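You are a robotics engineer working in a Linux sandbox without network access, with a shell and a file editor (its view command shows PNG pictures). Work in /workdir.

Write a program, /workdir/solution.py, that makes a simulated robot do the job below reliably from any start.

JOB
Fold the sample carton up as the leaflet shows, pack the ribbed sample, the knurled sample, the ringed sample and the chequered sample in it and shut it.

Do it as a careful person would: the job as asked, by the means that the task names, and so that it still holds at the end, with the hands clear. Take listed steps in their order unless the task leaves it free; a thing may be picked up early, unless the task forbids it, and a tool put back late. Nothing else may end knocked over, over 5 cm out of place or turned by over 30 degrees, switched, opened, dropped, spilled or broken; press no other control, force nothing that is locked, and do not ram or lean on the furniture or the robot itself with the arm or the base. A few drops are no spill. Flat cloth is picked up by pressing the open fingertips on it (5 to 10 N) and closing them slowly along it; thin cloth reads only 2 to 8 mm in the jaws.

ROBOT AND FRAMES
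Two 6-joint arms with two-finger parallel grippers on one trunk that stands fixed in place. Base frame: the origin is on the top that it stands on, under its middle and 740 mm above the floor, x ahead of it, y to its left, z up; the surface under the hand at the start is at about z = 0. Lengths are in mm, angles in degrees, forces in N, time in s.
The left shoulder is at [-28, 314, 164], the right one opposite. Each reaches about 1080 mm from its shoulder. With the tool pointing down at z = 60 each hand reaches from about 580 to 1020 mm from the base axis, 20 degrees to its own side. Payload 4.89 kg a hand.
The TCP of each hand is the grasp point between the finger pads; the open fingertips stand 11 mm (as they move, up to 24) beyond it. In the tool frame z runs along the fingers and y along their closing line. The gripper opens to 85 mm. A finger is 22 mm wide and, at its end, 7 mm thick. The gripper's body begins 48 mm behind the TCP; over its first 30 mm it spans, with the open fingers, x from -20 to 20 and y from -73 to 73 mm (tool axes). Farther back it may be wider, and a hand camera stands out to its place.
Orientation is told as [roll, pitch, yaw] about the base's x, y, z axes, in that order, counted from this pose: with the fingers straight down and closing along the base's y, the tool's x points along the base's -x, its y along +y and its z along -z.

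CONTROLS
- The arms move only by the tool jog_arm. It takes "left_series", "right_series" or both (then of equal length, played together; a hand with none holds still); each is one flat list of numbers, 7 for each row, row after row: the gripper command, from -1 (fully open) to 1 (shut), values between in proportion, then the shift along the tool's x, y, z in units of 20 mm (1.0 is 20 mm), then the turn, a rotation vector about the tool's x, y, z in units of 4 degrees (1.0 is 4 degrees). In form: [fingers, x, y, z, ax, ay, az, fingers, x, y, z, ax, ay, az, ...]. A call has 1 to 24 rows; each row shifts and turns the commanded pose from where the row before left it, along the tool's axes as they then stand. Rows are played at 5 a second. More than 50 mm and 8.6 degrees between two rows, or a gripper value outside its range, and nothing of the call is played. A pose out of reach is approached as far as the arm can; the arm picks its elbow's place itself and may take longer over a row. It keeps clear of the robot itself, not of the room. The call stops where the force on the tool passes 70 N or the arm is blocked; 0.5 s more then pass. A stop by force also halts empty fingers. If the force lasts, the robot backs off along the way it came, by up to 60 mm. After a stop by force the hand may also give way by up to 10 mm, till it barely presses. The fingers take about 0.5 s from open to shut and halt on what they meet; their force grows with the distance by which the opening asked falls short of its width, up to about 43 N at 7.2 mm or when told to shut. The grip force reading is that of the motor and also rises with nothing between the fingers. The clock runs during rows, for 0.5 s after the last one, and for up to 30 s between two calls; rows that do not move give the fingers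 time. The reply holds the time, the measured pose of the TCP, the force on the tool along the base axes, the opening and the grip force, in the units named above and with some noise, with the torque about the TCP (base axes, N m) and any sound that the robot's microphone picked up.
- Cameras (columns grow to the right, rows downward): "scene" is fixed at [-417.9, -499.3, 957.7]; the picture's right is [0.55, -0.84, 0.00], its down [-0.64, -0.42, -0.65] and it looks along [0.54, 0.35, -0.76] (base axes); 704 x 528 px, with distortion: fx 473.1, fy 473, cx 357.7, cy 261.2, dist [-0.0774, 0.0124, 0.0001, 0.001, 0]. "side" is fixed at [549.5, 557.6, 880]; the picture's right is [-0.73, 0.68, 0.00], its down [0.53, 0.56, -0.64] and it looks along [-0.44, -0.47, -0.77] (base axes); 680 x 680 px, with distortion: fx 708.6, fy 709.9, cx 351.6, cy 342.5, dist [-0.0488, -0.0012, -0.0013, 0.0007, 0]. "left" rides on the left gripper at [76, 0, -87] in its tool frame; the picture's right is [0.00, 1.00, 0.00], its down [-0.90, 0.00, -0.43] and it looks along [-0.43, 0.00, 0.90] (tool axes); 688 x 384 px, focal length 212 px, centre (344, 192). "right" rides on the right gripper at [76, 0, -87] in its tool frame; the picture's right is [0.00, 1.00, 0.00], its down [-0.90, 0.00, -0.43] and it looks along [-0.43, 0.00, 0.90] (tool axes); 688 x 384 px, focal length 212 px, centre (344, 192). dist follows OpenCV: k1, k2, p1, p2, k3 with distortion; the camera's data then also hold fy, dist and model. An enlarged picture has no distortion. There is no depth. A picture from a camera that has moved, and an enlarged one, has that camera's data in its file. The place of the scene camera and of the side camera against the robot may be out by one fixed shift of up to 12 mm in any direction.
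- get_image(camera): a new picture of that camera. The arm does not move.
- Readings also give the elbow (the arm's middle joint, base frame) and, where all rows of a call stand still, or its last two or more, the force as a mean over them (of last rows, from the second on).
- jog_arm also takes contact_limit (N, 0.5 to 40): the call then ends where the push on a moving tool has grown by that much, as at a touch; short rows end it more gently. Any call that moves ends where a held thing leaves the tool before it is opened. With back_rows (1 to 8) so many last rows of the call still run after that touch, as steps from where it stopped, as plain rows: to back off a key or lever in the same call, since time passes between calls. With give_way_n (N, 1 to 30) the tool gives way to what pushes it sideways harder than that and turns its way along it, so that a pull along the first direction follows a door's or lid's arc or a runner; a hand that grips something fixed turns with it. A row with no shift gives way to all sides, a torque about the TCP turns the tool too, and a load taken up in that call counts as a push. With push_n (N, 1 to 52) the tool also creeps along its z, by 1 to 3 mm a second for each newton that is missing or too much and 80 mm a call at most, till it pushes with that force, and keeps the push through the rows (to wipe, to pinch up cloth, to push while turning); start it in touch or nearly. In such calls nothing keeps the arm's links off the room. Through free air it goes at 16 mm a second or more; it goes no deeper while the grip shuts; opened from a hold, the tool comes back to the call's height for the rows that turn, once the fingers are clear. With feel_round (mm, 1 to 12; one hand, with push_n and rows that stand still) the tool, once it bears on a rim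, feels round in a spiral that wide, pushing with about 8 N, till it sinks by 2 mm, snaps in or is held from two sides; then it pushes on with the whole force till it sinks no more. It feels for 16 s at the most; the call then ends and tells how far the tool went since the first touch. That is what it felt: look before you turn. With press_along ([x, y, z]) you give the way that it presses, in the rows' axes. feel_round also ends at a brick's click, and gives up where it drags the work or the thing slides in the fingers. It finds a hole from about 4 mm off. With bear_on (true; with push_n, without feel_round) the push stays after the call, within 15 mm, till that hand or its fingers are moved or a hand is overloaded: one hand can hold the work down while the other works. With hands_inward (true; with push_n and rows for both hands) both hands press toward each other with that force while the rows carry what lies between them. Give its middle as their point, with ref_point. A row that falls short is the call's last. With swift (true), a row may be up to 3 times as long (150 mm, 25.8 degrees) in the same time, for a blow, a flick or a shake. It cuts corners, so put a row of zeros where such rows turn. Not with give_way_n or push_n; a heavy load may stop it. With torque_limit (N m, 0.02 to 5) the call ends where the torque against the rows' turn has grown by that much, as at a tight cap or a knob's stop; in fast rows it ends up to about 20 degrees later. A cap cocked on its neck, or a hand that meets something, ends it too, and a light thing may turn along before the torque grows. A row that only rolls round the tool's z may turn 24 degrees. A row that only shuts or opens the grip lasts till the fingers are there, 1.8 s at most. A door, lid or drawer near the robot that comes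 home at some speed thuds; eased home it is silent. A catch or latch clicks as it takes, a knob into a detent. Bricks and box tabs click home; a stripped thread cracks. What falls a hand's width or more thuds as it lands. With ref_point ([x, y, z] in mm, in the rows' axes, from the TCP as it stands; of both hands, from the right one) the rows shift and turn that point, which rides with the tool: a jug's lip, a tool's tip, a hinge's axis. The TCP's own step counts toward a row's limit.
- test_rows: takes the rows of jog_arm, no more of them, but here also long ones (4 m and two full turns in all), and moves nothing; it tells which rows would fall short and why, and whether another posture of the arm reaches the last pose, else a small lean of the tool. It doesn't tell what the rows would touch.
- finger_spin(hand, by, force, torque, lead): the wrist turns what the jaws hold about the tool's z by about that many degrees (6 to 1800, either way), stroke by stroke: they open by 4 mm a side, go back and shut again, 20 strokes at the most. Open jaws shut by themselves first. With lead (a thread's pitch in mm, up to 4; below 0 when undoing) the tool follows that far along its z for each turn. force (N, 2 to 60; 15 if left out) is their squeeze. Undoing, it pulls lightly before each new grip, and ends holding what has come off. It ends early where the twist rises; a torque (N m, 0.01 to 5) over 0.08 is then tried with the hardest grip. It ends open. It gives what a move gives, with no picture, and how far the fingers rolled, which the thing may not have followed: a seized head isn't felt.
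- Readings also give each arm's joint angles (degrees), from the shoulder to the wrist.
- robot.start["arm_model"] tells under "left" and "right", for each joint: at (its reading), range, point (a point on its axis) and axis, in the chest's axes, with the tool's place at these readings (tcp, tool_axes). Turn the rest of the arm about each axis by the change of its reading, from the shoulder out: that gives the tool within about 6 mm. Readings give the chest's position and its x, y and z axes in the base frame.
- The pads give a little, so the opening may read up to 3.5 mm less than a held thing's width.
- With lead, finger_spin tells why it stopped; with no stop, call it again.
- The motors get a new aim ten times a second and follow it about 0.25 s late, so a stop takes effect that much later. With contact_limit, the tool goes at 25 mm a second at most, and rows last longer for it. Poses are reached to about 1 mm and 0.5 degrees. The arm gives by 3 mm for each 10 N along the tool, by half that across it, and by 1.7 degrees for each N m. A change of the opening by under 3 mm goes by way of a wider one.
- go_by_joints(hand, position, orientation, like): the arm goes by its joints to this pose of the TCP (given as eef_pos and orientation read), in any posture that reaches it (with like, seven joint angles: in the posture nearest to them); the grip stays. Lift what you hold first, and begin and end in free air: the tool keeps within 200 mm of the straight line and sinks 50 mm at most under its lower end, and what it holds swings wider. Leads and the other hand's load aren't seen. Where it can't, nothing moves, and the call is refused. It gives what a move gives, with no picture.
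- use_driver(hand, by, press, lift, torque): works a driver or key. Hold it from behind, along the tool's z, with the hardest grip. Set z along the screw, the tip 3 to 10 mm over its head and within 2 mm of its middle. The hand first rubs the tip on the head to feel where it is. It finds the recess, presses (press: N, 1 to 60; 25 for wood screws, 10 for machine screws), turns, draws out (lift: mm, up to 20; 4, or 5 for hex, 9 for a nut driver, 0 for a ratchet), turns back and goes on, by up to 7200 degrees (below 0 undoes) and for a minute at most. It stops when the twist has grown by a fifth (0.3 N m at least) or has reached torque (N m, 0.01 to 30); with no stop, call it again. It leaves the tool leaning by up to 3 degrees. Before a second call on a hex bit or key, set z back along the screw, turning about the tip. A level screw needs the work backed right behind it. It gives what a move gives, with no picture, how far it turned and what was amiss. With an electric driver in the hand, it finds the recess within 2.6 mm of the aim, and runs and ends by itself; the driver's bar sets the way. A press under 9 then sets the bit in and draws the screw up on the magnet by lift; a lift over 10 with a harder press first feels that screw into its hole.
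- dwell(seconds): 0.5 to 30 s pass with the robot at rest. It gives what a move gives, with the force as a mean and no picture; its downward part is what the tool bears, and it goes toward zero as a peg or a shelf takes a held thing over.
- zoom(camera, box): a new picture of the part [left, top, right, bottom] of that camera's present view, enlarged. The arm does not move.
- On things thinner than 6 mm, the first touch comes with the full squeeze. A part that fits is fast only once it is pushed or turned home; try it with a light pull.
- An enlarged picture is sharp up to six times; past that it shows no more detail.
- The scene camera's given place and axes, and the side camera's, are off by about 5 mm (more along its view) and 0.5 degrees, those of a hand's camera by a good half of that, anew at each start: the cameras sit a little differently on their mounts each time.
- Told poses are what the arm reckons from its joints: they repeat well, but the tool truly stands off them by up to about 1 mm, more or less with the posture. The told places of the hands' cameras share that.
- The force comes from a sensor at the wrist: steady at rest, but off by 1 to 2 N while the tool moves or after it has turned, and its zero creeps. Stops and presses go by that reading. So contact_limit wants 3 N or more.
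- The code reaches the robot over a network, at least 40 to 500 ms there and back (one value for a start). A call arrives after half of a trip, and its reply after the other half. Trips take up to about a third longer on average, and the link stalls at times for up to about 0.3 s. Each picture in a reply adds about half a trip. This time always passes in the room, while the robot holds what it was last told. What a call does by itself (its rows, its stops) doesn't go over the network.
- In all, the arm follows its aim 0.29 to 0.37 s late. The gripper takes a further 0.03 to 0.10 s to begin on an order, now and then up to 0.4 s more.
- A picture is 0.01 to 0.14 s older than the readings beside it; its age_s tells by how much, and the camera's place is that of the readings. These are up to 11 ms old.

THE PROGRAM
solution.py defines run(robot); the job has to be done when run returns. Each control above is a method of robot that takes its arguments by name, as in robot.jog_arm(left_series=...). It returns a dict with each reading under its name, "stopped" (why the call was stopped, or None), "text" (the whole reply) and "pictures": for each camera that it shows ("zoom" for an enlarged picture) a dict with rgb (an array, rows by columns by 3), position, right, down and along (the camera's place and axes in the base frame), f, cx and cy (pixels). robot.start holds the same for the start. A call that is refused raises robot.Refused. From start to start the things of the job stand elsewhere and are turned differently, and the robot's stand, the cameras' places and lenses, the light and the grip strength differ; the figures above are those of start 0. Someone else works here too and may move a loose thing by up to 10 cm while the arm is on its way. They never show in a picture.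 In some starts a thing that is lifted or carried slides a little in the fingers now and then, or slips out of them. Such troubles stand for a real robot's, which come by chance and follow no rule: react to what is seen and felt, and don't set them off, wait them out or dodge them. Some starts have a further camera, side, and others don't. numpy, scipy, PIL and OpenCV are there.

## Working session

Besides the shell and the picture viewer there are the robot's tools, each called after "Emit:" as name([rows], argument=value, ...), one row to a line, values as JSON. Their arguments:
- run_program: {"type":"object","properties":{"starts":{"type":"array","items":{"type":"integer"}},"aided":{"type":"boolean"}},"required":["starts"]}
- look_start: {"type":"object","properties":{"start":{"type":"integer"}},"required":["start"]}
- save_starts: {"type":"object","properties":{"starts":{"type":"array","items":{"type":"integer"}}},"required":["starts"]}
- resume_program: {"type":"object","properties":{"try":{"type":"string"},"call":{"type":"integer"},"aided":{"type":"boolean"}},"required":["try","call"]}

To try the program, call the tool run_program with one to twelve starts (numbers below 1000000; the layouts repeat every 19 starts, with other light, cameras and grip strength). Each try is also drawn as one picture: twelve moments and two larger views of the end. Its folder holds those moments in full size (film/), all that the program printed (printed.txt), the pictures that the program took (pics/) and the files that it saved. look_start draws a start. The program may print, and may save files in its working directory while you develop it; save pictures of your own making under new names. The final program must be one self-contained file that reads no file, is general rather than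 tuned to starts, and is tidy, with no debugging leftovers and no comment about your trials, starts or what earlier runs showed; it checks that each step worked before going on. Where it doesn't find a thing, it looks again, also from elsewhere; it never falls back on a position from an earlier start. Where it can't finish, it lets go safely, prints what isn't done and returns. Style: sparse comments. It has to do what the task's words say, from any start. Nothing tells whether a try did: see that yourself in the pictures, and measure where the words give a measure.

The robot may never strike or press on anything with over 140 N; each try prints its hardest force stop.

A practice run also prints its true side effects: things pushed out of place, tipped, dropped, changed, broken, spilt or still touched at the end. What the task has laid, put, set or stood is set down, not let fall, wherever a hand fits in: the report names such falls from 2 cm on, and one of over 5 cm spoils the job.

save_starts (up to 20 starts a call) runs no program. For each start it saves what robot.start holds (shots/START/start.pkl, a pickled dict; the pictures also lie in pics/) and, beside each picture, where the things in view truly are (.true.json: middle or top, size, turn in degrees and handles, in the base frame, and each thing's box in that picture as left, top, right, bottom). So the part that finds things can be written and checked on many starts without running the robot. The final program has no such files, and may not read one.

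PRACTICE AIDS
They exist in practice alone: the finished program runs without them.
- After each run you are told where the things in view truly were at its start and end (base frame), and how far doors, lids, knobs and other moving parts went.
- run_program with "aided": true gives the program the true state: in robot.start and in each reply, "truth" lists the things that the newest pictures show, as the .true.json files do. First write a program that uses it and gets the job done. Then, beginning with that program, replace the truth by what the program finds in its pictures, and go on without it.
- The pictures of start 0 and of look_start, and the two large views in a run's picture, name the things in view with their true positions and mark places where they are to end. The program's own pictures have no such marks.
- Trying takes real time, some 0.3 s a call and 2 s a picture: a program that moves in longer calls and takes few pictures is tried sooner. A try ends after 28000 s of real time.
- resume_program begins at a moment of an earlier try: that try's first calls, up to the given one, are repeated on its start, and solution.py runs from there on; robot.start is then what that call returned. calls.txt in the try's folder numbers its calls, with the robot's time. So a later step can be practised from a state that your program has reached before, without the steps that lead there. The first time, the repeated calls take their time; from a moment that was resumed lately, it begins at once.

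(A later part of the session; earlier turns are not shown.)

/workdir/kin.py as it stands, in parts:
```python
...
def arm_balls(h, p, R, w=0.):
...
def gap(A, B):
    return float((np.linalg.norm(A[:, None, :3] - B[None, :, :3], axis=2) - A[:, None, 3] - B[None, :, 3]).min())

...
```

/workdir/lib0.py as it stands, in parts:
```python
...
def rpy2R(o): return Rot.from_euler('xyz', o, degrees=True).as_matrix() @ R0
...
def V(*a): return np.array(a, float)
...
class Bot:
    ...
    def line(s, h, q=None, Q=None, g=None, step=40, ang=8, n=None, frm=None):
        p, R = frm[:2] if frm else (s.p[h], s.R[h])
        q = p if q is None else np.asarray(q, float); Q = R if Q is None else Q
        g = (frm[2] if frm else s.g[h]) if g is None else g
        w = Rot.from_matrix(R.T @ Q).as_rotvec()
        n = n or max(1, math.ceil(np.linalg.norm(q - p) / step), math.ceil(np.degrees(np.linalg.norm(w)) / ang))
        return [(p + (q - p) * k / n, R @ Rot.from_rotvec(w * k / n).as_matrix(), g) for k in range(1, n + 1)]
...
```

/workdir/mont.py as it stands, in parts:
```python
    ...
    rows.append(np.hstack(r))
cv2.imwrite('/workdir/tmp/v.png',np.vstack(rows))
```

Emit:
run_program(starts=[0,3,14], aided=true)

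```text
start 0: the program ran to its end; ended at 17 s after 8 calls; force stops 0; side effects: parcel is still touched; picture: runs/011_start0/film.png
truly, at the start (base frame, mm): sample carton middle [20.0, 165.0, 2.0], turned 165.0 degrees; ribbed sample middle [97.0, -279.0, 16.0], turned -62.0 degrees; sample carton inside top [20.0, 164.0, 3.0], turned 165.0 degrees; knurled sample middle [166.0, -246.0, 16.0], turned -67.0 degrees; ringed sample middle [235.0, -214.0, 16.0], turned -63.0 degrees; chequered sample middle [304.0, -182.0, 16.0], turned -67.0 degrees; sample carton leaflet middle [410.0, 188.0, 133.0], turned -100.0 degrees; sample board middle [199.0, -231.0, 4.0], turned -65.0 degrees
truly, at the end (base frame, mm): sample carton middle [78.0, 165.0, 2.0], turned 164.0 degrees; ribbed sample middle [97.0, -279.0, 16.0], turned -62.0 degrees; sample carton inside top [78.0, 163.0, 3.0], turned 164.0 degrees; knurled sample middle [166.0, -246.0, 16.0], turned -67.0 degrees; ringed sample middle [235.0, -214.0, 16.0], turned -63.0 degrees; chequered sample middle [304.0, -182.0, 16.0], turned -67.0 degrees; sample carton back wall middle [47.0, 57.0, 2.0], turned to 0.0 degrees (shut 90.0, open 0.0); sample carton left side middle [181.0, 135.0, 2.0], turned to 0.2 degrees (shut 90.0, open 0.0); sample carton right side middle [-25.0, 195.0, 2.0], turned to 0.3 degrees (shut 90.0, open 0.0); sample carton front wall middle [110.0, 273.0, 2.0], turned to 0.1 degrees (shut 90.0, open 0.0); sample carton left back ear middle [150.0, 28.0, 2.0], turned to 0.2 degrees (shut 90.0, open 0.0); sample carton right back ear middle [-56.0, 88.0, 2.0], turned to 0.2 degrees (shut 90.0, open 0.0); sample carton wall top middle [118.0, 301.0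, 2.0], turned to -0.0 degrees (shut 90.0, open 0.0); sample carton left front ear middle [213.0, 243.0, 2.0], turned to 0.0 degrees (shut 90.0, open 0.0); sample carton right front ear middle [7.0, 303.0, 2.0], turned to -0.0 degrees (shut 90.0, open 0.0); sample carton inner wall middle [126.0, 328.0, 2.0], turned to -0.0 degrees (shut 90.0, open 0.0)
truly, parts that move: sample carton left side turns from 90 (shut) to 0 (open) degrees: -0 at the start, -0 to 0.2 on the way, 0.2 at the end; sample carton left back ear turns from 90 (shut) to 0 (open) degrees: 0 at the start, 0 to 0.2 on the way, 0.2 at the end; sample carton left front ear turns from 90 (shut) to 0 (open) degrees: -0 at the start, -0 to -0 on the way, 0 at the end; sample carton back wall turns from 90 (shut) to 0 (open) degrees: -0 at the start, -0 to -0 on the way, 0 at the end; sample carton front wall turns from 90 (shut) to 0 (open) degrees: -0 at the start, -0 to 0.4 on the way, 0.1 at the end; sample carton wall top turns from 90 (shut) to 0 (open) degrees: -0 at the start, -0 to -0 on the way, -0 at the end; sample carton right side turns from 90 (shut) to 0 (open) degrees: -0 at the start, -0 to 0.3 on the way, 0.3 at the end; sample carton inner wall turns from 90 (shut) to 0 (open) degrees: -0 at the start, -0 to -0 on the way, -0 at the end
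 left t 8.8 p [ 20.2 144.6  16.5] err [ 0.2 -0.4  1.5] o [0.1, -0.1, -0.1] F [0.0, 0.6, 8.5] w 77.3 q [ 69.6 -10.5   0.  156.  145.4  90.1  69.5]
push left t 10.5 p [ 20.2 144.3  16.1] err [ 0.2 -0.7  1.1] o [0.3, -0.1, -0.1] F [0.0, 1.5, 13.7] w 77.7 q [ 69.7 -10.2   0.  155.9 145.5  90.2  69.6]
([20.0, 165.0, 2.0], 165.0, 0)
STOP stopped in row 4 (left hand): the held thing left the tool; the commanded pose is now the measured one
drag left t 12.0 p [ 32.4 144.5  16.7] err [0. 0. 0.] o [0.1, 0.0, -0.1] F [1.8, -0.3, 4.1] w 76.6 q [ 66.8 -10.9   0.  156.3 145.3  90.   66.8]
([37.0, 166.0, 2.0], 165.0, 0) bw=0 fw=0 iw=-0 lbe=0 lfe=0 ls=0 rbe=0 rfe=-0 rs=0 wt=-0
drag left t 14.1 p [ 76.6 143.9  12.8] err [-0.8 -0.6 -3.9] o [0.0, 0.3, -0.1] F [-3.3, -0.2, 7.8] w 78.8 q [ 57.3  -9.9   0.  156.6 146.6  89.8  57.2]
([78.0, 165.0, 2.0], 164.0, 0) bw=0 fw=0 iw=-0 lbe=0 lfe=0 ls=0 rbe=0 rfe=-0 rs=0 wt=-0
turn left t 16.5 p [ 77.8 143.6   9.9] err [ 1.2 -0.3 -2.9] o [-0.1, 0.0, 14.8] F [-0.1, -0.6, 9.5] w 79.1 q [ 57.3  -9.    0.  156.9 148.   90.   72.1]
([78.0, 165.0, 2.0], 164.0, 0)

start 3: the program ran to its end; ended at 15 s after 8 calls; force stops 0; side effects: parcel is still touched; picture: runs/011_start3/film.png
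truly, at the start (base frame, mm): sample carton middle [35.0, 168.0, 2.0], turned -176.0 degrees; ribbed sample middle [23.0, -245.0, 16.0], turned -97.0 degrees; sample carton inside top [35.0, 166.0, 3.0], turned -176.0 degrees; knurled sample middle [97.0, -258.0, 16.0], turned -102.0 degrees; ringed sample middle [172.0, -270.0, 16.0], turned -98.0 degrees; chequered sample middle [247.0, -283.0, 16.0], turned -101.0 degrees; sample carton leaflet middle [425.0, 103.0, 133.0], turned -81.0 degrees
truly, at the end (base frame, mm): sample carton middle [84.0, 167.0, 2.0], turned -177.0 degrees; ribbed sample middle [23.0, -245.0, 16.0], turned -97.0 degrees; sample carton inside top [84.0, 165.0, 3.0], turned -177.0 degrees; knurled sample middle [97.0, -258.0, 16.0], turned -102.0 degrees; ringed sample middle [172.0, -270.0, 16.0], turned -98.0 degrees; chequered sample middle [247.0, -283.0, 16.0], turned -101.0 degrees; sample carton back wall middle [90.0, 55.0, 2.0], turned to 0.0 degrees (shut 90.0, open 0.0); sample carton left side middle [191.0, 172.0, 2.0], turned to 0.1 degrees (shut 90.0, open 0.0); sample carton right side middle [-23.0, 162.0, 2.0], turned to 0.2 degrees (shut 90.0, open 0.0); sample carton front wall middle [78.0, 279.0, 2.0], turned to 0.0 degrees (shut 90.0, open 0.0); sample carton left back ear middle [196.0, 61.0, 2.0], turned to 0.2 degrees (shut 90.0, open 0.0); sample carton right back ear middle [-17.0, 50.0, 2.0], turned to 0.2 degrees (shut 90.0, open 0.0); sample carton wall top middle [77.0, 308.0, 2.0], turned to -0.0 degrees (shut 90.0, open 0.0); sample carton left front ear middle [185.0, 285.0, 2.0], turned to 0.0 degrees (shut 90.0, open 0.0); sample carton right front ear middle [-28.0, 274.0, 2.0], turned to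 0.0 degrees (shut 90.0, open 0.0); sample carton inner wall middle [76.0, 336.0, 2.0], turned to -0.0 degrees (shut 90.0, open 0.0)
truly, parts that move: sample carton left side turns from 90 (shut) to 0 (open) degrees: -0 at the start, -0 to 0.1 on the way, 0.1 at the end; sample carton left back ear turns from 90 (shut) to 0 (open) degrees: 0 at the start, 0 to 0.2 on the way, 0.2 at the end; sample carton back wall turns from 90 (shut) to 0 (open) degrees: -0 at the start, -0 to -0 on the way, 0 at the end; sample carton left front ear turns from 90 (shut) to 0 (open) degrees: -0 at the start, -0 to -0 on the way, 0 at the end; sample carton front wall turns from 90 (shut) to 0 (open) degrees: -0 at the start, -0 to 0.2 on the way, 0 at the end; sample carton right side turns from 90 (shut) to 0 (open) degrees: -0 at the start, -0 to 0.2 on the way, 0.2 at the end; sample carton wall top turns from 90 (shut) to 0 (open) degrees: -0 at the start, -0 to -0 on the way, -0 at the end; sample carton right back ear turns from 90 (shut) to 0 (open) degrees: 0 at the start, 0 to 0.2 on the way, 0.2 at the end
 left t 8.1 p [ 36.  148.4  16.8] err [1.  0.4 1.8] o [0.1, -0.2, 0.1] F [2.1, 0.8, 7.0] w 76.9 q [ 65.8 -11.7   0.  156.8 145.1  90.2  65.9]
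push left t 9.5 p [ 36.  147.8  16.2] err [ 1.  -0.2  1.2] o [0.3, -0.1, 0.1] F [-1.1, 2.6, 14.7] w 77.9 q [ 65.9 -11.4   0.  156.6 145.1  90.2  65.9]
([35.0, 168.0, 2.0], -176.0, 0)
STOP stopped in row 3 (left hand): the held thing left the tool; the commanded pose is now the measured one
drag left t 10.7 p [ 45.3 147.6  16.6] err [0. 0. 0.] o [0.0, -0.1, 0.1] F [2.5, -0.7, 2.6] w 77.2 q [ 63.8 -11.8   0.  156.8 145.   90.1  63.9]
([45.0, 167.0, 2.0], -176.0, 0) bw=0 fw=0 iw=-0 lbe=0 lfe=0 ls=0 rbe=0 rfe=0 rs=0 wt=-0
drag left t 12.5 p [ 87.4 146.6  14. ] err [-2.9 -1.  -2.6] o [-0.1, 0.2, 0.0] F [-3.8, -0.3, 10.3] w 79.2 q [ 54.8 -10.7   0.  156.9 146.1  89.7  54.9]
([83.0, 167.0, 2.0], -177.0, 0) bw=0 fw=0 iw=-0 lbe=0 lfe=0 ls=0 rbe=0 rfe=0 rs=0 wt=-0
turn left t 14.7 p [ 89.3 146.7  11.3] err [ 1.9  0.1 -2.7] o [0.0, -0.2, 14.6] F [-0.2, -1.2, 11.7] w 80.5 q [ 54.9  -9.8   0.  157.  147.3  90.2  69.5]
([84.0, 167.0, 2.0], -177.0, 0)

start 14: the program ran to its end; ended at 12 s after 8 calls; force stops 0; side effects: none; picture: runs/011_start14/film.png
truly, at the start (base frame, mm): sample carton middle [15.0, 216.0, 2.0], turned 173.0 degrees; ribbed sample middle [41.0, -248.0, 16.0], turned -79.0 degrees; sample carton inside top [15.0, 214.0, 3.0], turned 173.0 degrees; knurled sample middle [116.0, -237.0, 16.0], turned -84.0 degrees; ringed sample middle [191.0, -226.0, 16.0], turned -80.0 degrees; chequered sample middle [266.0, -215.0, 16.0], turned -83.0 degrees; sample carton leaflet middle [437.0, 119.0, 133.0], turned -100.0 degrees; sample carton left lid wing middle [86.0, -16.0, 2.0], turned to 0.0 degrees (shut 90.0, open 0.0); sample board middle [151.0, -232.0, 4.0], turned -82.0 degrees; sample carton left back ear middle [109.0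, 93.0, 2.0], turned to 0.0 degrees (shut 90.0, open 0.0)
truly, at the end (base frame, mm): sample carton middle [15.0, 216.0, 2.0], turned 173.0 degrees; ribbed sample middle [41.0, -248.0, 16.0], turned -79.0 degrees; sample carton inside top [15.0, 214.0, 3.0], turned 173.0 degrees; knurled sample middle [116.0, -237.0, 16.0], turned -84.0 degrees; ringed sample middle [191.0, -226.0, 16.0], turned -80.0 degrees; chequered sample middle [266.0, -215.0, 16.0], turned -83.0 degrees; sample carton back wall middle [2.0, 104.0, 2.0], turned to -0.0 degrees (shut 90.0, open 0.0); sample carton left side middle [122.0, 203.0, 2.0], turned to -0.0 degrees (shut 90.0, open 0.0); sample carton right side middle [-91.0, 228.0, 2.0], turned to -0.0 degrees (shut 90.0, open 0.0); sample carton front wall middle [28.0, 327.0, 2.0], turned to -0.0 degrees (shut 90.0, open 0.0); sample carton left back ear middle [109.0, 93.0, 2.0], turned to 0.0 degrees (shut 90.0, open 0.0); sample carton right back ear middle [-104.0, 117.0, 2.0], turned to 0.0 degrees (shut 90.0, open 0.0); sample carton wall top middle [32.0, 356.0, 2.0], turned to -0.0 degrees (shut 90.0, open 0.0); sample carton left front ear middle [134.0, 315.0, 2.0], turned to -0.0 degrees (shut 90.0, open 0.0); sample carton right front ear middle [-78.0, 340.0, 2.0], turned to -0.0 degrees (shut 90.0, open 0.0); sample carton inner wall middle [35.0, 384.0, 2.0], turned to -0.0 degrees (shut 90.0, open 0.0)
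truly, parts that move: sample carton left lid wing turns from 90 (shut) to 0 (open) degrees: 0 at the start, 0 to 0 on the way, 0 at the end; sample carton left back ear turns from 90 (shut) to 0 (open) degrees: 0 at the start, 0 to 0 on the way, 0 at the end; sample carton left side turns from 90 (shut) to 0 (open) degrees: -0 at the start, -0 to -0 on the way, -0 at the end; sample carton back wall turns from 90 (shut) to 0 (open) degrees: -0 at the start, -0 to -0 on the way, -0 at the end; sample carton left front ear turns from 90 (shut) to 0 (open) degrees: -0 at the start, -0 to -0 on the way, -0 at the end; sample carton front wall turns from 90 (shut) to 0 (open) degrees: -0 at the start, -0 to -0 on the way, -0 at the end; sample carton wall top turns from 90 (shut) to 0 (open) degrees: -0 at the start, -0 to -0 on the way, -0 at the end; sample carton right side turns from 90 (shut) to 0 (open) degrees: -0 at the start, -0 to -0 on the way, -0 at the end
 left t 7.6 p [ 22.4 195.8  51.2] err [ 7.4 -0.2 36.2] o [0.0, 0.0, 0.0] F [-0.2, -0.8, 0.1] w 76.4 q [ 63.4 -34.3   0.  158.8 124.5  90.   63.5]
push left t 8.6 p [ 22.4 195.8  51.2] err [ 7.4 -0.2 36.2] o [0.0, 0.0, 0.0] F [0.0, -0.8, 0.0] w 76.4 q [ 63.4 -34.2   0.  158.8 124.5  90.   63.5]
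([15.0, 216.0, 2.0], 173.0, 0)
drag left t 9.7 p [ 22.4 195.8  51.2] err [-45.   0.   0.] o [0.0, 0.0, 0.0] F [-0.2, -0.8, -0.1] w 76.4 q [ 63.4 -34.2   0.  158.8 124.5  90.   63.5]
([15.0, 216.0, 2.0], 173.0, 0) bw=-0 fw=-0 iw=-0 lbe=0 lfe=-0 ls=-0 rbe=0 rfe=-0 rs=-0 wt=-0
drag left t 10.7 p [ 22.4 195.8  51.2] err [-45.   0.   0.] o [0.0, 0.0, 0.0] F [-0.3, -0.7, 0.0] w 76.4 q [ 63.4 -34.2   0.  158.8 124.5  90.   63.5]
([15.0, 216.0, 2.0], 173.0, 0) bw=-0 fw=-0 iw=-0 lbe=0 lfe=-0 ls=-0 rbe=0 rfe=-0 rs=-0 wt=-0
turn left t 11.7 p [ 22.4 195.8  51.2] err [0. 0. 0.] o [0.0, 0.0, 0.0] F [-0.2, -0.6, -0.2] w 76.4 q [ 63.4 -34.2   0.  158.8 124.5  90.   63.5]
([15.0, 216.0, 2.0], 173.0, 0)
```

```bash
cd /workdir; for d in $(ls -d runs/* | tail -3); do ls -l --time-style=full-iso $d/film.png | cut -c30-; cat $d/printed.txt | cut -c1-150; done
```

```text
02 1970-01-01 00:00:00.000000000 +0000 runs/011_start0/film.png
 left t 8.8 p [ 20.2 144.6  16.5] err [ 0.2 -0.4  1.5] o [0.1, -0.1, -0.1] F [0.0, 0.6, 8.5] w 77.3 q [ 69.6 -10.5   0.  156.  145.4  90.1  69.5]
push left t 10.5 p [ 20.2 144.3  16.1] err [ 0.2 -0.7  1.1] o [0.3, -0.1, -0.1] F [0.0, 1.5, 13.7] w 77.7 q [ 69.7 -10.2   0.  155.9 145.5  90.2  69.6
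([20.0, 165.0, 2.0], 165.0, 0)
STOP stopped in row 4 (left hand): the held thing left the tool; the commanded pose is now the measured one
drag left t 12.0 p [ 32.4 144.5  16.7] err [0. 0. 0.] o [0.1, 0.0, -0.1] F [1.8, -0.3, 4.1] w 76.6 q [ 66.8 -10.9   0.  156.3 145.3  90.   66.8]
([37.0, 166.0, 2.0], 165.0, 0) bw=0 fw=0 iw=-0 lbe=0 lfe=0 ls=0 rbe=0 rfe=-0 rs=0 wt=-0
drag left t 14.1 p [ 76.6 143.9  12.8] err [-0.8 -0.6 -3.9] o [0.0, 0.3, -0.1] F [-3.3, -0.2, 7.8] w 78.8 q [ 57.3  -9.9   0.  156.6 146.6  89.8  57.2
([78.0, 165.0, 2.0], 164.0, 0) bw=0 fw=0 iw=-0 lbe=0 lfe=0 ls=0 rbe=0 rfe=-0 rs=0 wt=-0
turn left t 16.5 p [ 77.8 143.6   9.9] err [ 1.2 -0.3 -2.9] o [-0.1, 0.0, 14.8] F [-0.1, -0.6, 9.5] w 79.1 q [ 57.3  -9.    0.  156.9 148.   90.   72.
([78.0, 165.0, 2.0], 164.0, 0)
04 1970-01-01 00:00:00.000000000 +0000 runs/011_start14/film.png
 left t 7.6 p [ 22.4 195.8  51.2] err [ 7.4 -0.2 36.2] o [0.0, 0.0, 0.0] F [-0.2, -0.8, 0.1] w 76.4 q [ 63.4 -34.3   0.  158.8 124.5  90.   63.5]
push left t 8.6 p [ 22.4 195.8  51.2] err [ 7.4 -0.2 36.2] o [0.0, 0.0, 0.0] F [0.0, -0.8, 0.0] w 76.4 q [ 63.4 -34.2   0.  158.8 124.5  90.   63.5]
([15.0, 216.0, 2.0], 173.0, 0)
drag left t 9.7 p [ 22.4 195.8  51.2] err [-45.   0.   0.] o [0.0, 0.0, 0.0] F [-0.2, -0.8, -0.1] w 76.4 q [ 63.4 -34.2   0.  158.8 124.5  90.   63.5]
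([15.0, 216.0, 2.0], 173.0, 0) bw=-0 fw=-0 iw=-0 lbe=0 lfe=-0 ls=-0 rbe=0 rfe=-0 rs=-0 wt=-0
drag left t 10.7 p [ 22.4 195.8  51.2] err [-45.   0.   0.] o [0.0, 0.0, 0.0] F [-0.3, -0.7, 0.0] w 76.4 q [ 63.4 -34.2   0.  158.8 124.5  90.   63.5]
([15.0, 216.0, 2.0], 173.0, 0) bw=-0 fw=-0 iw=-0 lbe=0 lfe=-0 ls=-0 rbe=0 rfe=-0 rs=-0 wt=-0
turn left t 11.7 p [ 22.4 195.8  51.2] err [0. 0. 0.] o [0.0, 0.0, 0.0] F [-0.2, -0.6, -0.2] w 76.4 q [ 63.4 -34.2   0.  158.8 124.5  90.   63.5]
([15.0, 216.0, 2.0], 173.0, 0)
793 1970-01-01 00:00:00.000000000 +0000 runs/011_start3/film.png
 left t 8.1 p [ 36.  148.4  16.8] err [1.  0.4 1.8] o [0.1, -0.2, 0.1] F [2.1, 0.8, 7.0] w 76.9 q [ 65.8 -11.7   0.  156.8 145.1  90.2  65.9]
push left t 9.5 p [ 36.  147.8  16.2] err [ 1.  -0.2  1.2] o [0.3, -0.1, 0.1] F [-1.1, 2.6, 14.7] w 77.9 q [ 65.9 -11.4   0.  156.6 145.1  90.2  65.9]
([35.0, 168.0, 2.0], -176.0, 0)
STOP stopped in row 3 (left hand): the held thing left the tool; the commanded pose is now the measured one
drag left t 10.7 p [ 45.3 147.6  16.6] err [0. 0. 0.] o [0.0, -0.1, 0.1] F [2.5, -0.7, 2.6] w 77.2 q [ 63.8 -11.8   0.  156.8 145.   90.1  63.9]
([45.0, 167.0, 2.0], -176.0, 0) bw=0 fw=0 iw=-0 lbe=0 lfe=0 ls=0 rbe=0 rfe=0 rs=0 wt=-0
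drag left t 12.5 p [ 87.4 146.6  14. ] err [-2.9 -1.  -2.6] o [-0.1, 0.2, 0.0] F [-3.8, -0.3, 10.3] w 79.2 q [ 54.8 -10.7   0.  156.9 146.1  89.7  54.
([83.0, 167.0, 2.0], -177.0, 0) bw=0 fw=0 iw=-0 lbe=0 lfe=0 ls=0 rbe=0 rfe=0 rs=0 wt=-0
turn left t 14.7 p [ 89.3 146.7  11.3] err [ 1.9  0.1 -2.7] o [0.0, -0.2, 14.6] F [-0.2, -1.2, 11.7] w 80.5 q [ 54.9  -9.8   0.  157.  147.3  90.2  69
([84.0, 167.0, 2.0], -177.0, 0)
```

```bash
cd /workdir
cat > tmp/a.py <<'E'
exec(open('lib0.py').read()); exec(open('kin.py').read())
for p,o in [((22.4,195.8,51.2),(0,0,0)),((21.6,161.2,24),(0,0,0)),((167,164,11.5),(0,0,0)),((36,148,16),(0,0,0)),((89,146.7,11),(0,0,0)),((-1.3,164,26),(0,-30,0)),((28,161,24),(0,0,0)),((60,163,60),(0,-30,0)),((105,163,45),(0,-30,0))]:
    A=arm_balls('left',V(*p),rpy2R(o),76)
    print(p,A['q'],{a+'-'+b:round(gap(A[a],A[b])) for a in('wrist','hand') for b in ('fixed','upper')},round(gap(A['hand'],A['fore'])),round(gap(A['fore'],A['fixed'])))
E
python3 tmp/a.py
```

```text
(22.4, 195.8, 51.2) [ 63.4 -34.3 158.8 124.5  90.   63.4] {'wrist-fixed': 31, 'wrist-upper': 34, 'hand-fixed': 54, 'hand-upper': 103} 104 31
(21.6, 161.2, 24) [ 67.6 -16.5 157.7 141.2  90.   67.6] {'wrist-fixed': 41, 'wrist-upper': 39, 'hand-fixed': 100, 'hand-upper': 140} 104 41
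(167, 164, 11.5) [ 38.4  -9.3 156.6 147.3  90.   38.4] {'wrist-fixed': 50, 'wrist-upper': 45, 'hand-fixed': 108, 'hand-upper': 142} 104 50
(36, 148, 16) [ 65.7 -11.5 156.9 145.3  90.   65.7] {'wrist-fixed': 48, 'wrist-upper': 44, 'hand-fixed': 115, 'hand-upper': 154} 104 48
(89, 146.7, 11) [ 54.8  -9.7 157.  147.3  90.   54.8] {'wrist-fixed': 47, 'wrist-upper': 43, 'hand-fixed': 123, 'hand-upper': 157} 104 47
(-1.3, 164, 26) [100.2  -0.6 151.7 145.3 119.5 101.8] {'wrist-fixed': 85, 'wrist-upper': 74, 'hand-fixed': 131, 'hand-upper': 179} 70 83
(28, 161, 24) [ 66.1 -16.7 157.8 141.1  90.   66.1] {'wrist-fixed': 41, 'wrist-upper': 38, 'hand-fixed': 99, 'hand-upper': 141} 104 41
(60, 163, 60) [ 87.1 -11.4 154.6 144.9 120.   86.6] {'wrist-fixed': 63, 'wrist-upper': 58, 'hand-fixed': 114, 'hand-upper': 164} 69 63
(105, 163, 45) [ 76.5  -7.4 158.8 159.1 119.1  74.5] {'wrist-fixed': 36, 'wrist-upper': 30, 'hand-fixed': 112, 'hand-upper': 163} 70 36
```

```bash
cd /workdir; cat > kin.py <<'E'
SIDE = {'left': 1., 'right': -1.}
OTHER = {'left': 'right', 'right': 'left'}
LIMITS = np.array([[-170, 170], [-95, 112], [2, 164], [-66, 273], [-170, 170], [-175, 175]], float)
X, Y, Z = np.eye(3)


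def dot(a, b):
    return (a * b).sum(-1)


def arm_ik(h, P, R):
    """Elbow-up joint angles (N, 6), a reach mask and the link points for TCP poses."""
    s = SIDE[h]
    foot = V(60, 420 * s, 164)
    z = R[:, :, 2]
    w = P - z * 242
    r = np.hypot(w[:, 0] - foot[0], w[:, 1] - foot[1])
    a = np.arctan2(w[:, 1] - foot[1], w[:, 0] - foot[0]) + s * np.arcsin(134 / np.maximum(r, 135))
    d = np.stack([np.cos(a), np.sin(a), 0 * a], 1)
    n = np.stack([-d[:, 1], d[:, 0], 0 * a], 1)
    a5 = np.cross(z, n)
    a5 /= np.maximum(np.linalg.norm(a5, axis=1), 1e-6)[:, None]
    w1 = w - a5 * 100
    x, y = dot(w1 - foot, d), w1[:, 2] - foot[2]
    c = (x * x + y * y - 425 ** 2 - 392 ** 2) / (2 * 425 * 392)
    ok = (r > 136) & (abs(c) < 1)
    c = np.clip(c, -1, 1)
    q3 = np.arccos(c)
    q2 = np.arctan2(x, y) - np.arctan2(392 * np.sin(q3), 425 + 392 * c)
    q4 = q2 + q3 + np.pi / 2 - np.arctan2(dot(a5, d), a5[:, 2])
    q5 = np.arccos(np.clip(-s * dot(z, n), -1, 1))
    q6 = -s * np.arctan2(dot(R[:, :, 1], a5), -dot(R[:, :, 0], a5))
    q = np.degrees(np.stack([-s * a, q2, q3, q4, q5, q6], 1))
    q[:, 0] = (q[:, 0] + 180) % 360 - 180
    q[:, 3] = (q[:, 3] + 76) % 360 - 76
    elbow = foot + 425 * (d * np.sin(q2)[:, None] + Z * np.cos(q2)[:, None])
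    return q, ok, (foot + 0 * w, -s * n, elbow, w1, w, a5)


def arm_fk(h, q):
    s = SIDE[h]
    q1, q2, q3, q4, q5, q6 = np.radians(q).T[:, :, None]
    d = X * np.cos(q1) - Y * s * np.sin(q1)
    m = s * np.cross(d, Z)
    along = lambda a: d * np.sin(a) + Z * np.cos(a)
    a5 = along(q2 + q3 + np.pi / 2 - q4)
    z = m * np.cos(q5) + along(q2 + q3 + np.pi - q4) * np.sin(q5)
    x = -a5 * np.cos(q6) + s * np.cross(z, a5) * np.sin(q6)
    P = V(60, 420 * s, 164) + 425 * along(q2) + 392 * along(q2 + q3) + 134 * m + 100 * a5 + 242 * z
    return P, np.stack([x, np.cross(z, x), z], 2)


def tip_z(w):
    return np.interp(w, [0, 20, 42, 65, 85], [24, 23.6, 21.7, 17.3, 11])


def hand_balls(w):
    t, f, B = tip_z(w), w / 85, []
    for s in (-1, 1):
        B += [[0, s * (w / 2 + 2), t - 10, 11], [0, s * (w / 2 + 2), t - 26, 12], [0, s * (w / 2 + 17), t - 50, 17],
              [0, s * (39 + 27 * f), -45 - 18 * f, 15], [0, s * (53 + 11 * f), -64 - 21 * f, 14]]
    B += [[0, 0, -62, 20], [0, 22, -82, 22], [0, -22, -82, 22], [0, 0, -120, 39], [0, 0, -150, 39],
          [-43, 0, -103, 23], [78, 0, -102, 22], [52, 0, -117, 14]]
    return np.array(B, float)


def chain(a, b, r, n):
    t = np.linspace(0, 1, n)[:, None]
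    c = a[..., None, :] + (b - a)[..., None, :] * t
    return np.concatenate([c, np.full(c.shape[:-1] + (1,), r)], -1).astype(np.float32)


class Arm:
    """An arm at N poses, as rows of balls (x, y, z, radius)."""

    def __init__(self, h, P, R, w=0.):
        P, R = np.reshape(P, (-1, 3)), np.reshape(R, (-1, 3, 3))
        self.q, self.ok, (foot, m, e, w1, wc, a5) = arm_ik(h, P, R)
        z = R[:, :, 2]
        H = np.stack([hand_balls(x) for x in w]) if np.ndim(w) else hand_balls(w)[None]
        c = H[..., :3] @ R.transpose(0, 2, 1) + P[:, None]
        self.hand = np.concatenate([c, H[..., 3:] + 0 * c[..., :1]], -1).astype(np.float32)
        cat = lambda *a: np.concatenate(a, 1)
        self.root = cat(chain(foot - Z * 130, foot + Z * 15, 68, 4), chain(foot + m * 50, foot + m * 150, 62, 3),
                        chain(foot + m * 138, e + m * 138, 54, 9)[:, 1:])
        self.fore = cat(chain(e + m * 150, e, 60, 3), chain(e + m * 7, w1 - m * 127, 43, 10)[:, 1:])
        self.wrist = cat(chain(w1 - m * 140, w1, 43, 4), chain(w1 + a5 * 45, wc, 43, 2), chain(wc - z * 20, wc + z * 65, 41, 3))
        self.end = cat(self.wrist, self.hand)
        self.all = cat(self.root, self.fore, self.end)

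    def room(self):
        """Millimetres to spare from the arm's own limits, its own links and the mast."""
        joints = np.minimum(self.q - LIMITS[:, 0], LIMITS[:, 1] - self.q).min(1)
        bent = np.minimum(self.q[:, 4], 180 - self.q[:, 4]) - 15
        r = np.min([4 * joints, 4 * bent, gap(self.end, self.root) - 31, gap(self.hand, self.fore) - 25,
                    gap(self.all[:, 7:], MAST) - 10, (self.end[:, :9, 2] - self.end[:, :9, 3]).min(1) - 10], 0)
        return np.where(self.ok, r, -200)


def gap(A, B):
    a, b = A[..., :3], np.swapaxes(B[..., :3], -1, -2)
    d2 = (a * a).sum(-1)[..., None] + (b * b).sum(-2)[..., None, :] - 2 * (a @ b)
    return (np.sqrt(np.maximum(d2, 0)) - A[..., 3:] - B[..., None, :, 3]).min((-1, -2))


MAST = np.vstack([chain(V(0, 0, 20), V(0, 0, 70), 47, 2), chain(V(-90, 0, 108), V(50, 0, 108), 32, 6),
                  chain(V(0, 0, 120), V(-120, 0, 640), 25, 16)])


def block_gap(B, block):
    """Distance of balls to a block (x, y, yaw, half length, half depth, height, sloped)."""
    x, y, yaw, hl, hd, top, sloped = block
    c, s = math.cos(math.radians(yaw)), math.sin(math.radians(yaw))
    dx, dy = B[..., 0] - x, B[..., 1] - y
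    a, b, z = dx * c + dy * s, dy * c - dx * s, B[..., 2]
    out = np.maximum(abs(b) - hd, z - top)
    if sloped:
        k = math.hypot(top, 2 * hd)
        out = np.maximum(out, (z * 2 * hd - (b + hd) * top) / k - 4)
    side = abs(a) - hl
    d = np.where((out > 0) & (side > 0), np.hypot(out, side), np.maximum(out, side))
    return (d - B[..., 3]).min(-1)
E
cat > layouts.py <<'E'
import json, glob, numpy as np, math
LAY={}
for i in range(19):
    th={}
    for f in glob.glob(f'/workdir/shots/{i}/pics/*.true.json'):
        for t in json.load(open(f))['things']: th[t['name']]=t
    S=np.array([th[n+' sample']['centre'][:2] for n in ('ribbed','knurled','ringed','chequered')])
    d=S[0]-S[3]; d/=np.linalg.norm(d); c=S.mean(0)+1.5*d
    L=th['sample carton leaflet']; C=th['sample carton']
    LAY[i]=dict(carton=(C['centre'][0],C['centre'][1],(C['yaw']%360)-180),leaf=(L['centre'][0],L['centre'][1],L['yaw'],210,96.5,265,True),
       board=(c[0],c[1],math.degrees(math.atan2(d[1],d[0])),158,45,25,False),samples=S)
E
cat > tmp/a.py <<'E'
exec(open('lib0.py').read()); exec(open('kin.py').read()); exec(open('layouts.py').read())
for h in SIDE:
    q=np.array([[39.9,20.7,76,96.7,70.1,39.9],[-27.7,-48.1,129.8,37.9,36.9,-140.2]])
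    P,R=arm_fk(h,q); print(arm_ik(h,P,R)[0]-q)
import matplotlib
E
python3 tmp/a.py 2>&1 | tail -8; cat > tmp/a.py <<'E'
exec(open('lib0.py').read()); exec(open('kin.py').read()); exec(open('layouts.py').read())
half=[(0,-344),(60,-344),(71,-300),(76.5,-300),(76.5,-293),(119.5,-276),(119.5,-189),(100,-160),(76.5,-142),(120,-141),(130.5,-121),(131.5,121),(120,141),(83,141),(76,193),(0,196)]
OUT=np.array(half+[(-u,v) for u,v in half[::-1]])
def rot2(a): a=math.radians(a); return np.array([[math.cos(a),-math.sin(a)],[math.sin(a),math.cos(a)]])
tiles=[]
for i in range(20):
    im=np.full((330,400,3),255,np.uint8)
    if i<19:
        L=LAY[i]; T=lambda p:np.int32(np.c_[(560-np.array(p)[:,1])*.38,(600-np.array(p)[:,0])*.42])
        c=L['carton']; cv2.fillPoly(im,[T(OUT@rot2(c[2]).T+c[:2])],(120,170,210))
        for k in('leaf','board'):
            x,y,yaw,a,b=L[k][:5]; cv2.polylines(im,[T(np.array([[a,b],[a,-b],[-a,-b],[-a,b]])@rot2(yaw).T+(x,y))],True,(0,0,0),1)
        for x,y,r in((60,420,75),(60,-420,75),(0,0,45)):
            t=np.linspace(0,6.3,30); cv2.polylines(im,[T(np.c_[x+r*np.cos(t),y+r*np.sin(t)])],True,(200,0,0),1)
        cv2.line(im,tuple(T([[-95,600]])[0]),tuple(T([[-95,-600]])[0]),(150,150,150))
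        cv2.putText(im,str(i),(5,20),0,.7,(0,0,255),2)
    tiles.append(im)
cv2.imwrite('tmp/v.png',np.vstack([np.hstack(tiles[k:k+5]) for k in range(0,20,5)]))
E
python3 tmp/a.py
```

```text
[[ 0.  0.  0.  0.  0. -0.]
 [ 0. -0.  0. -0.  0.  0.]]
[[ 0.  0.  0.  0.  0. -0.]
 [ 0. -0.  0. -0.  0.  0.]]
Traceback (most recent call last):
  File "/workdir/tmp/a.py", line 5, in <module>
    import matplotlib
ModuleNotFoundError: No module named 'matplotlib'
```

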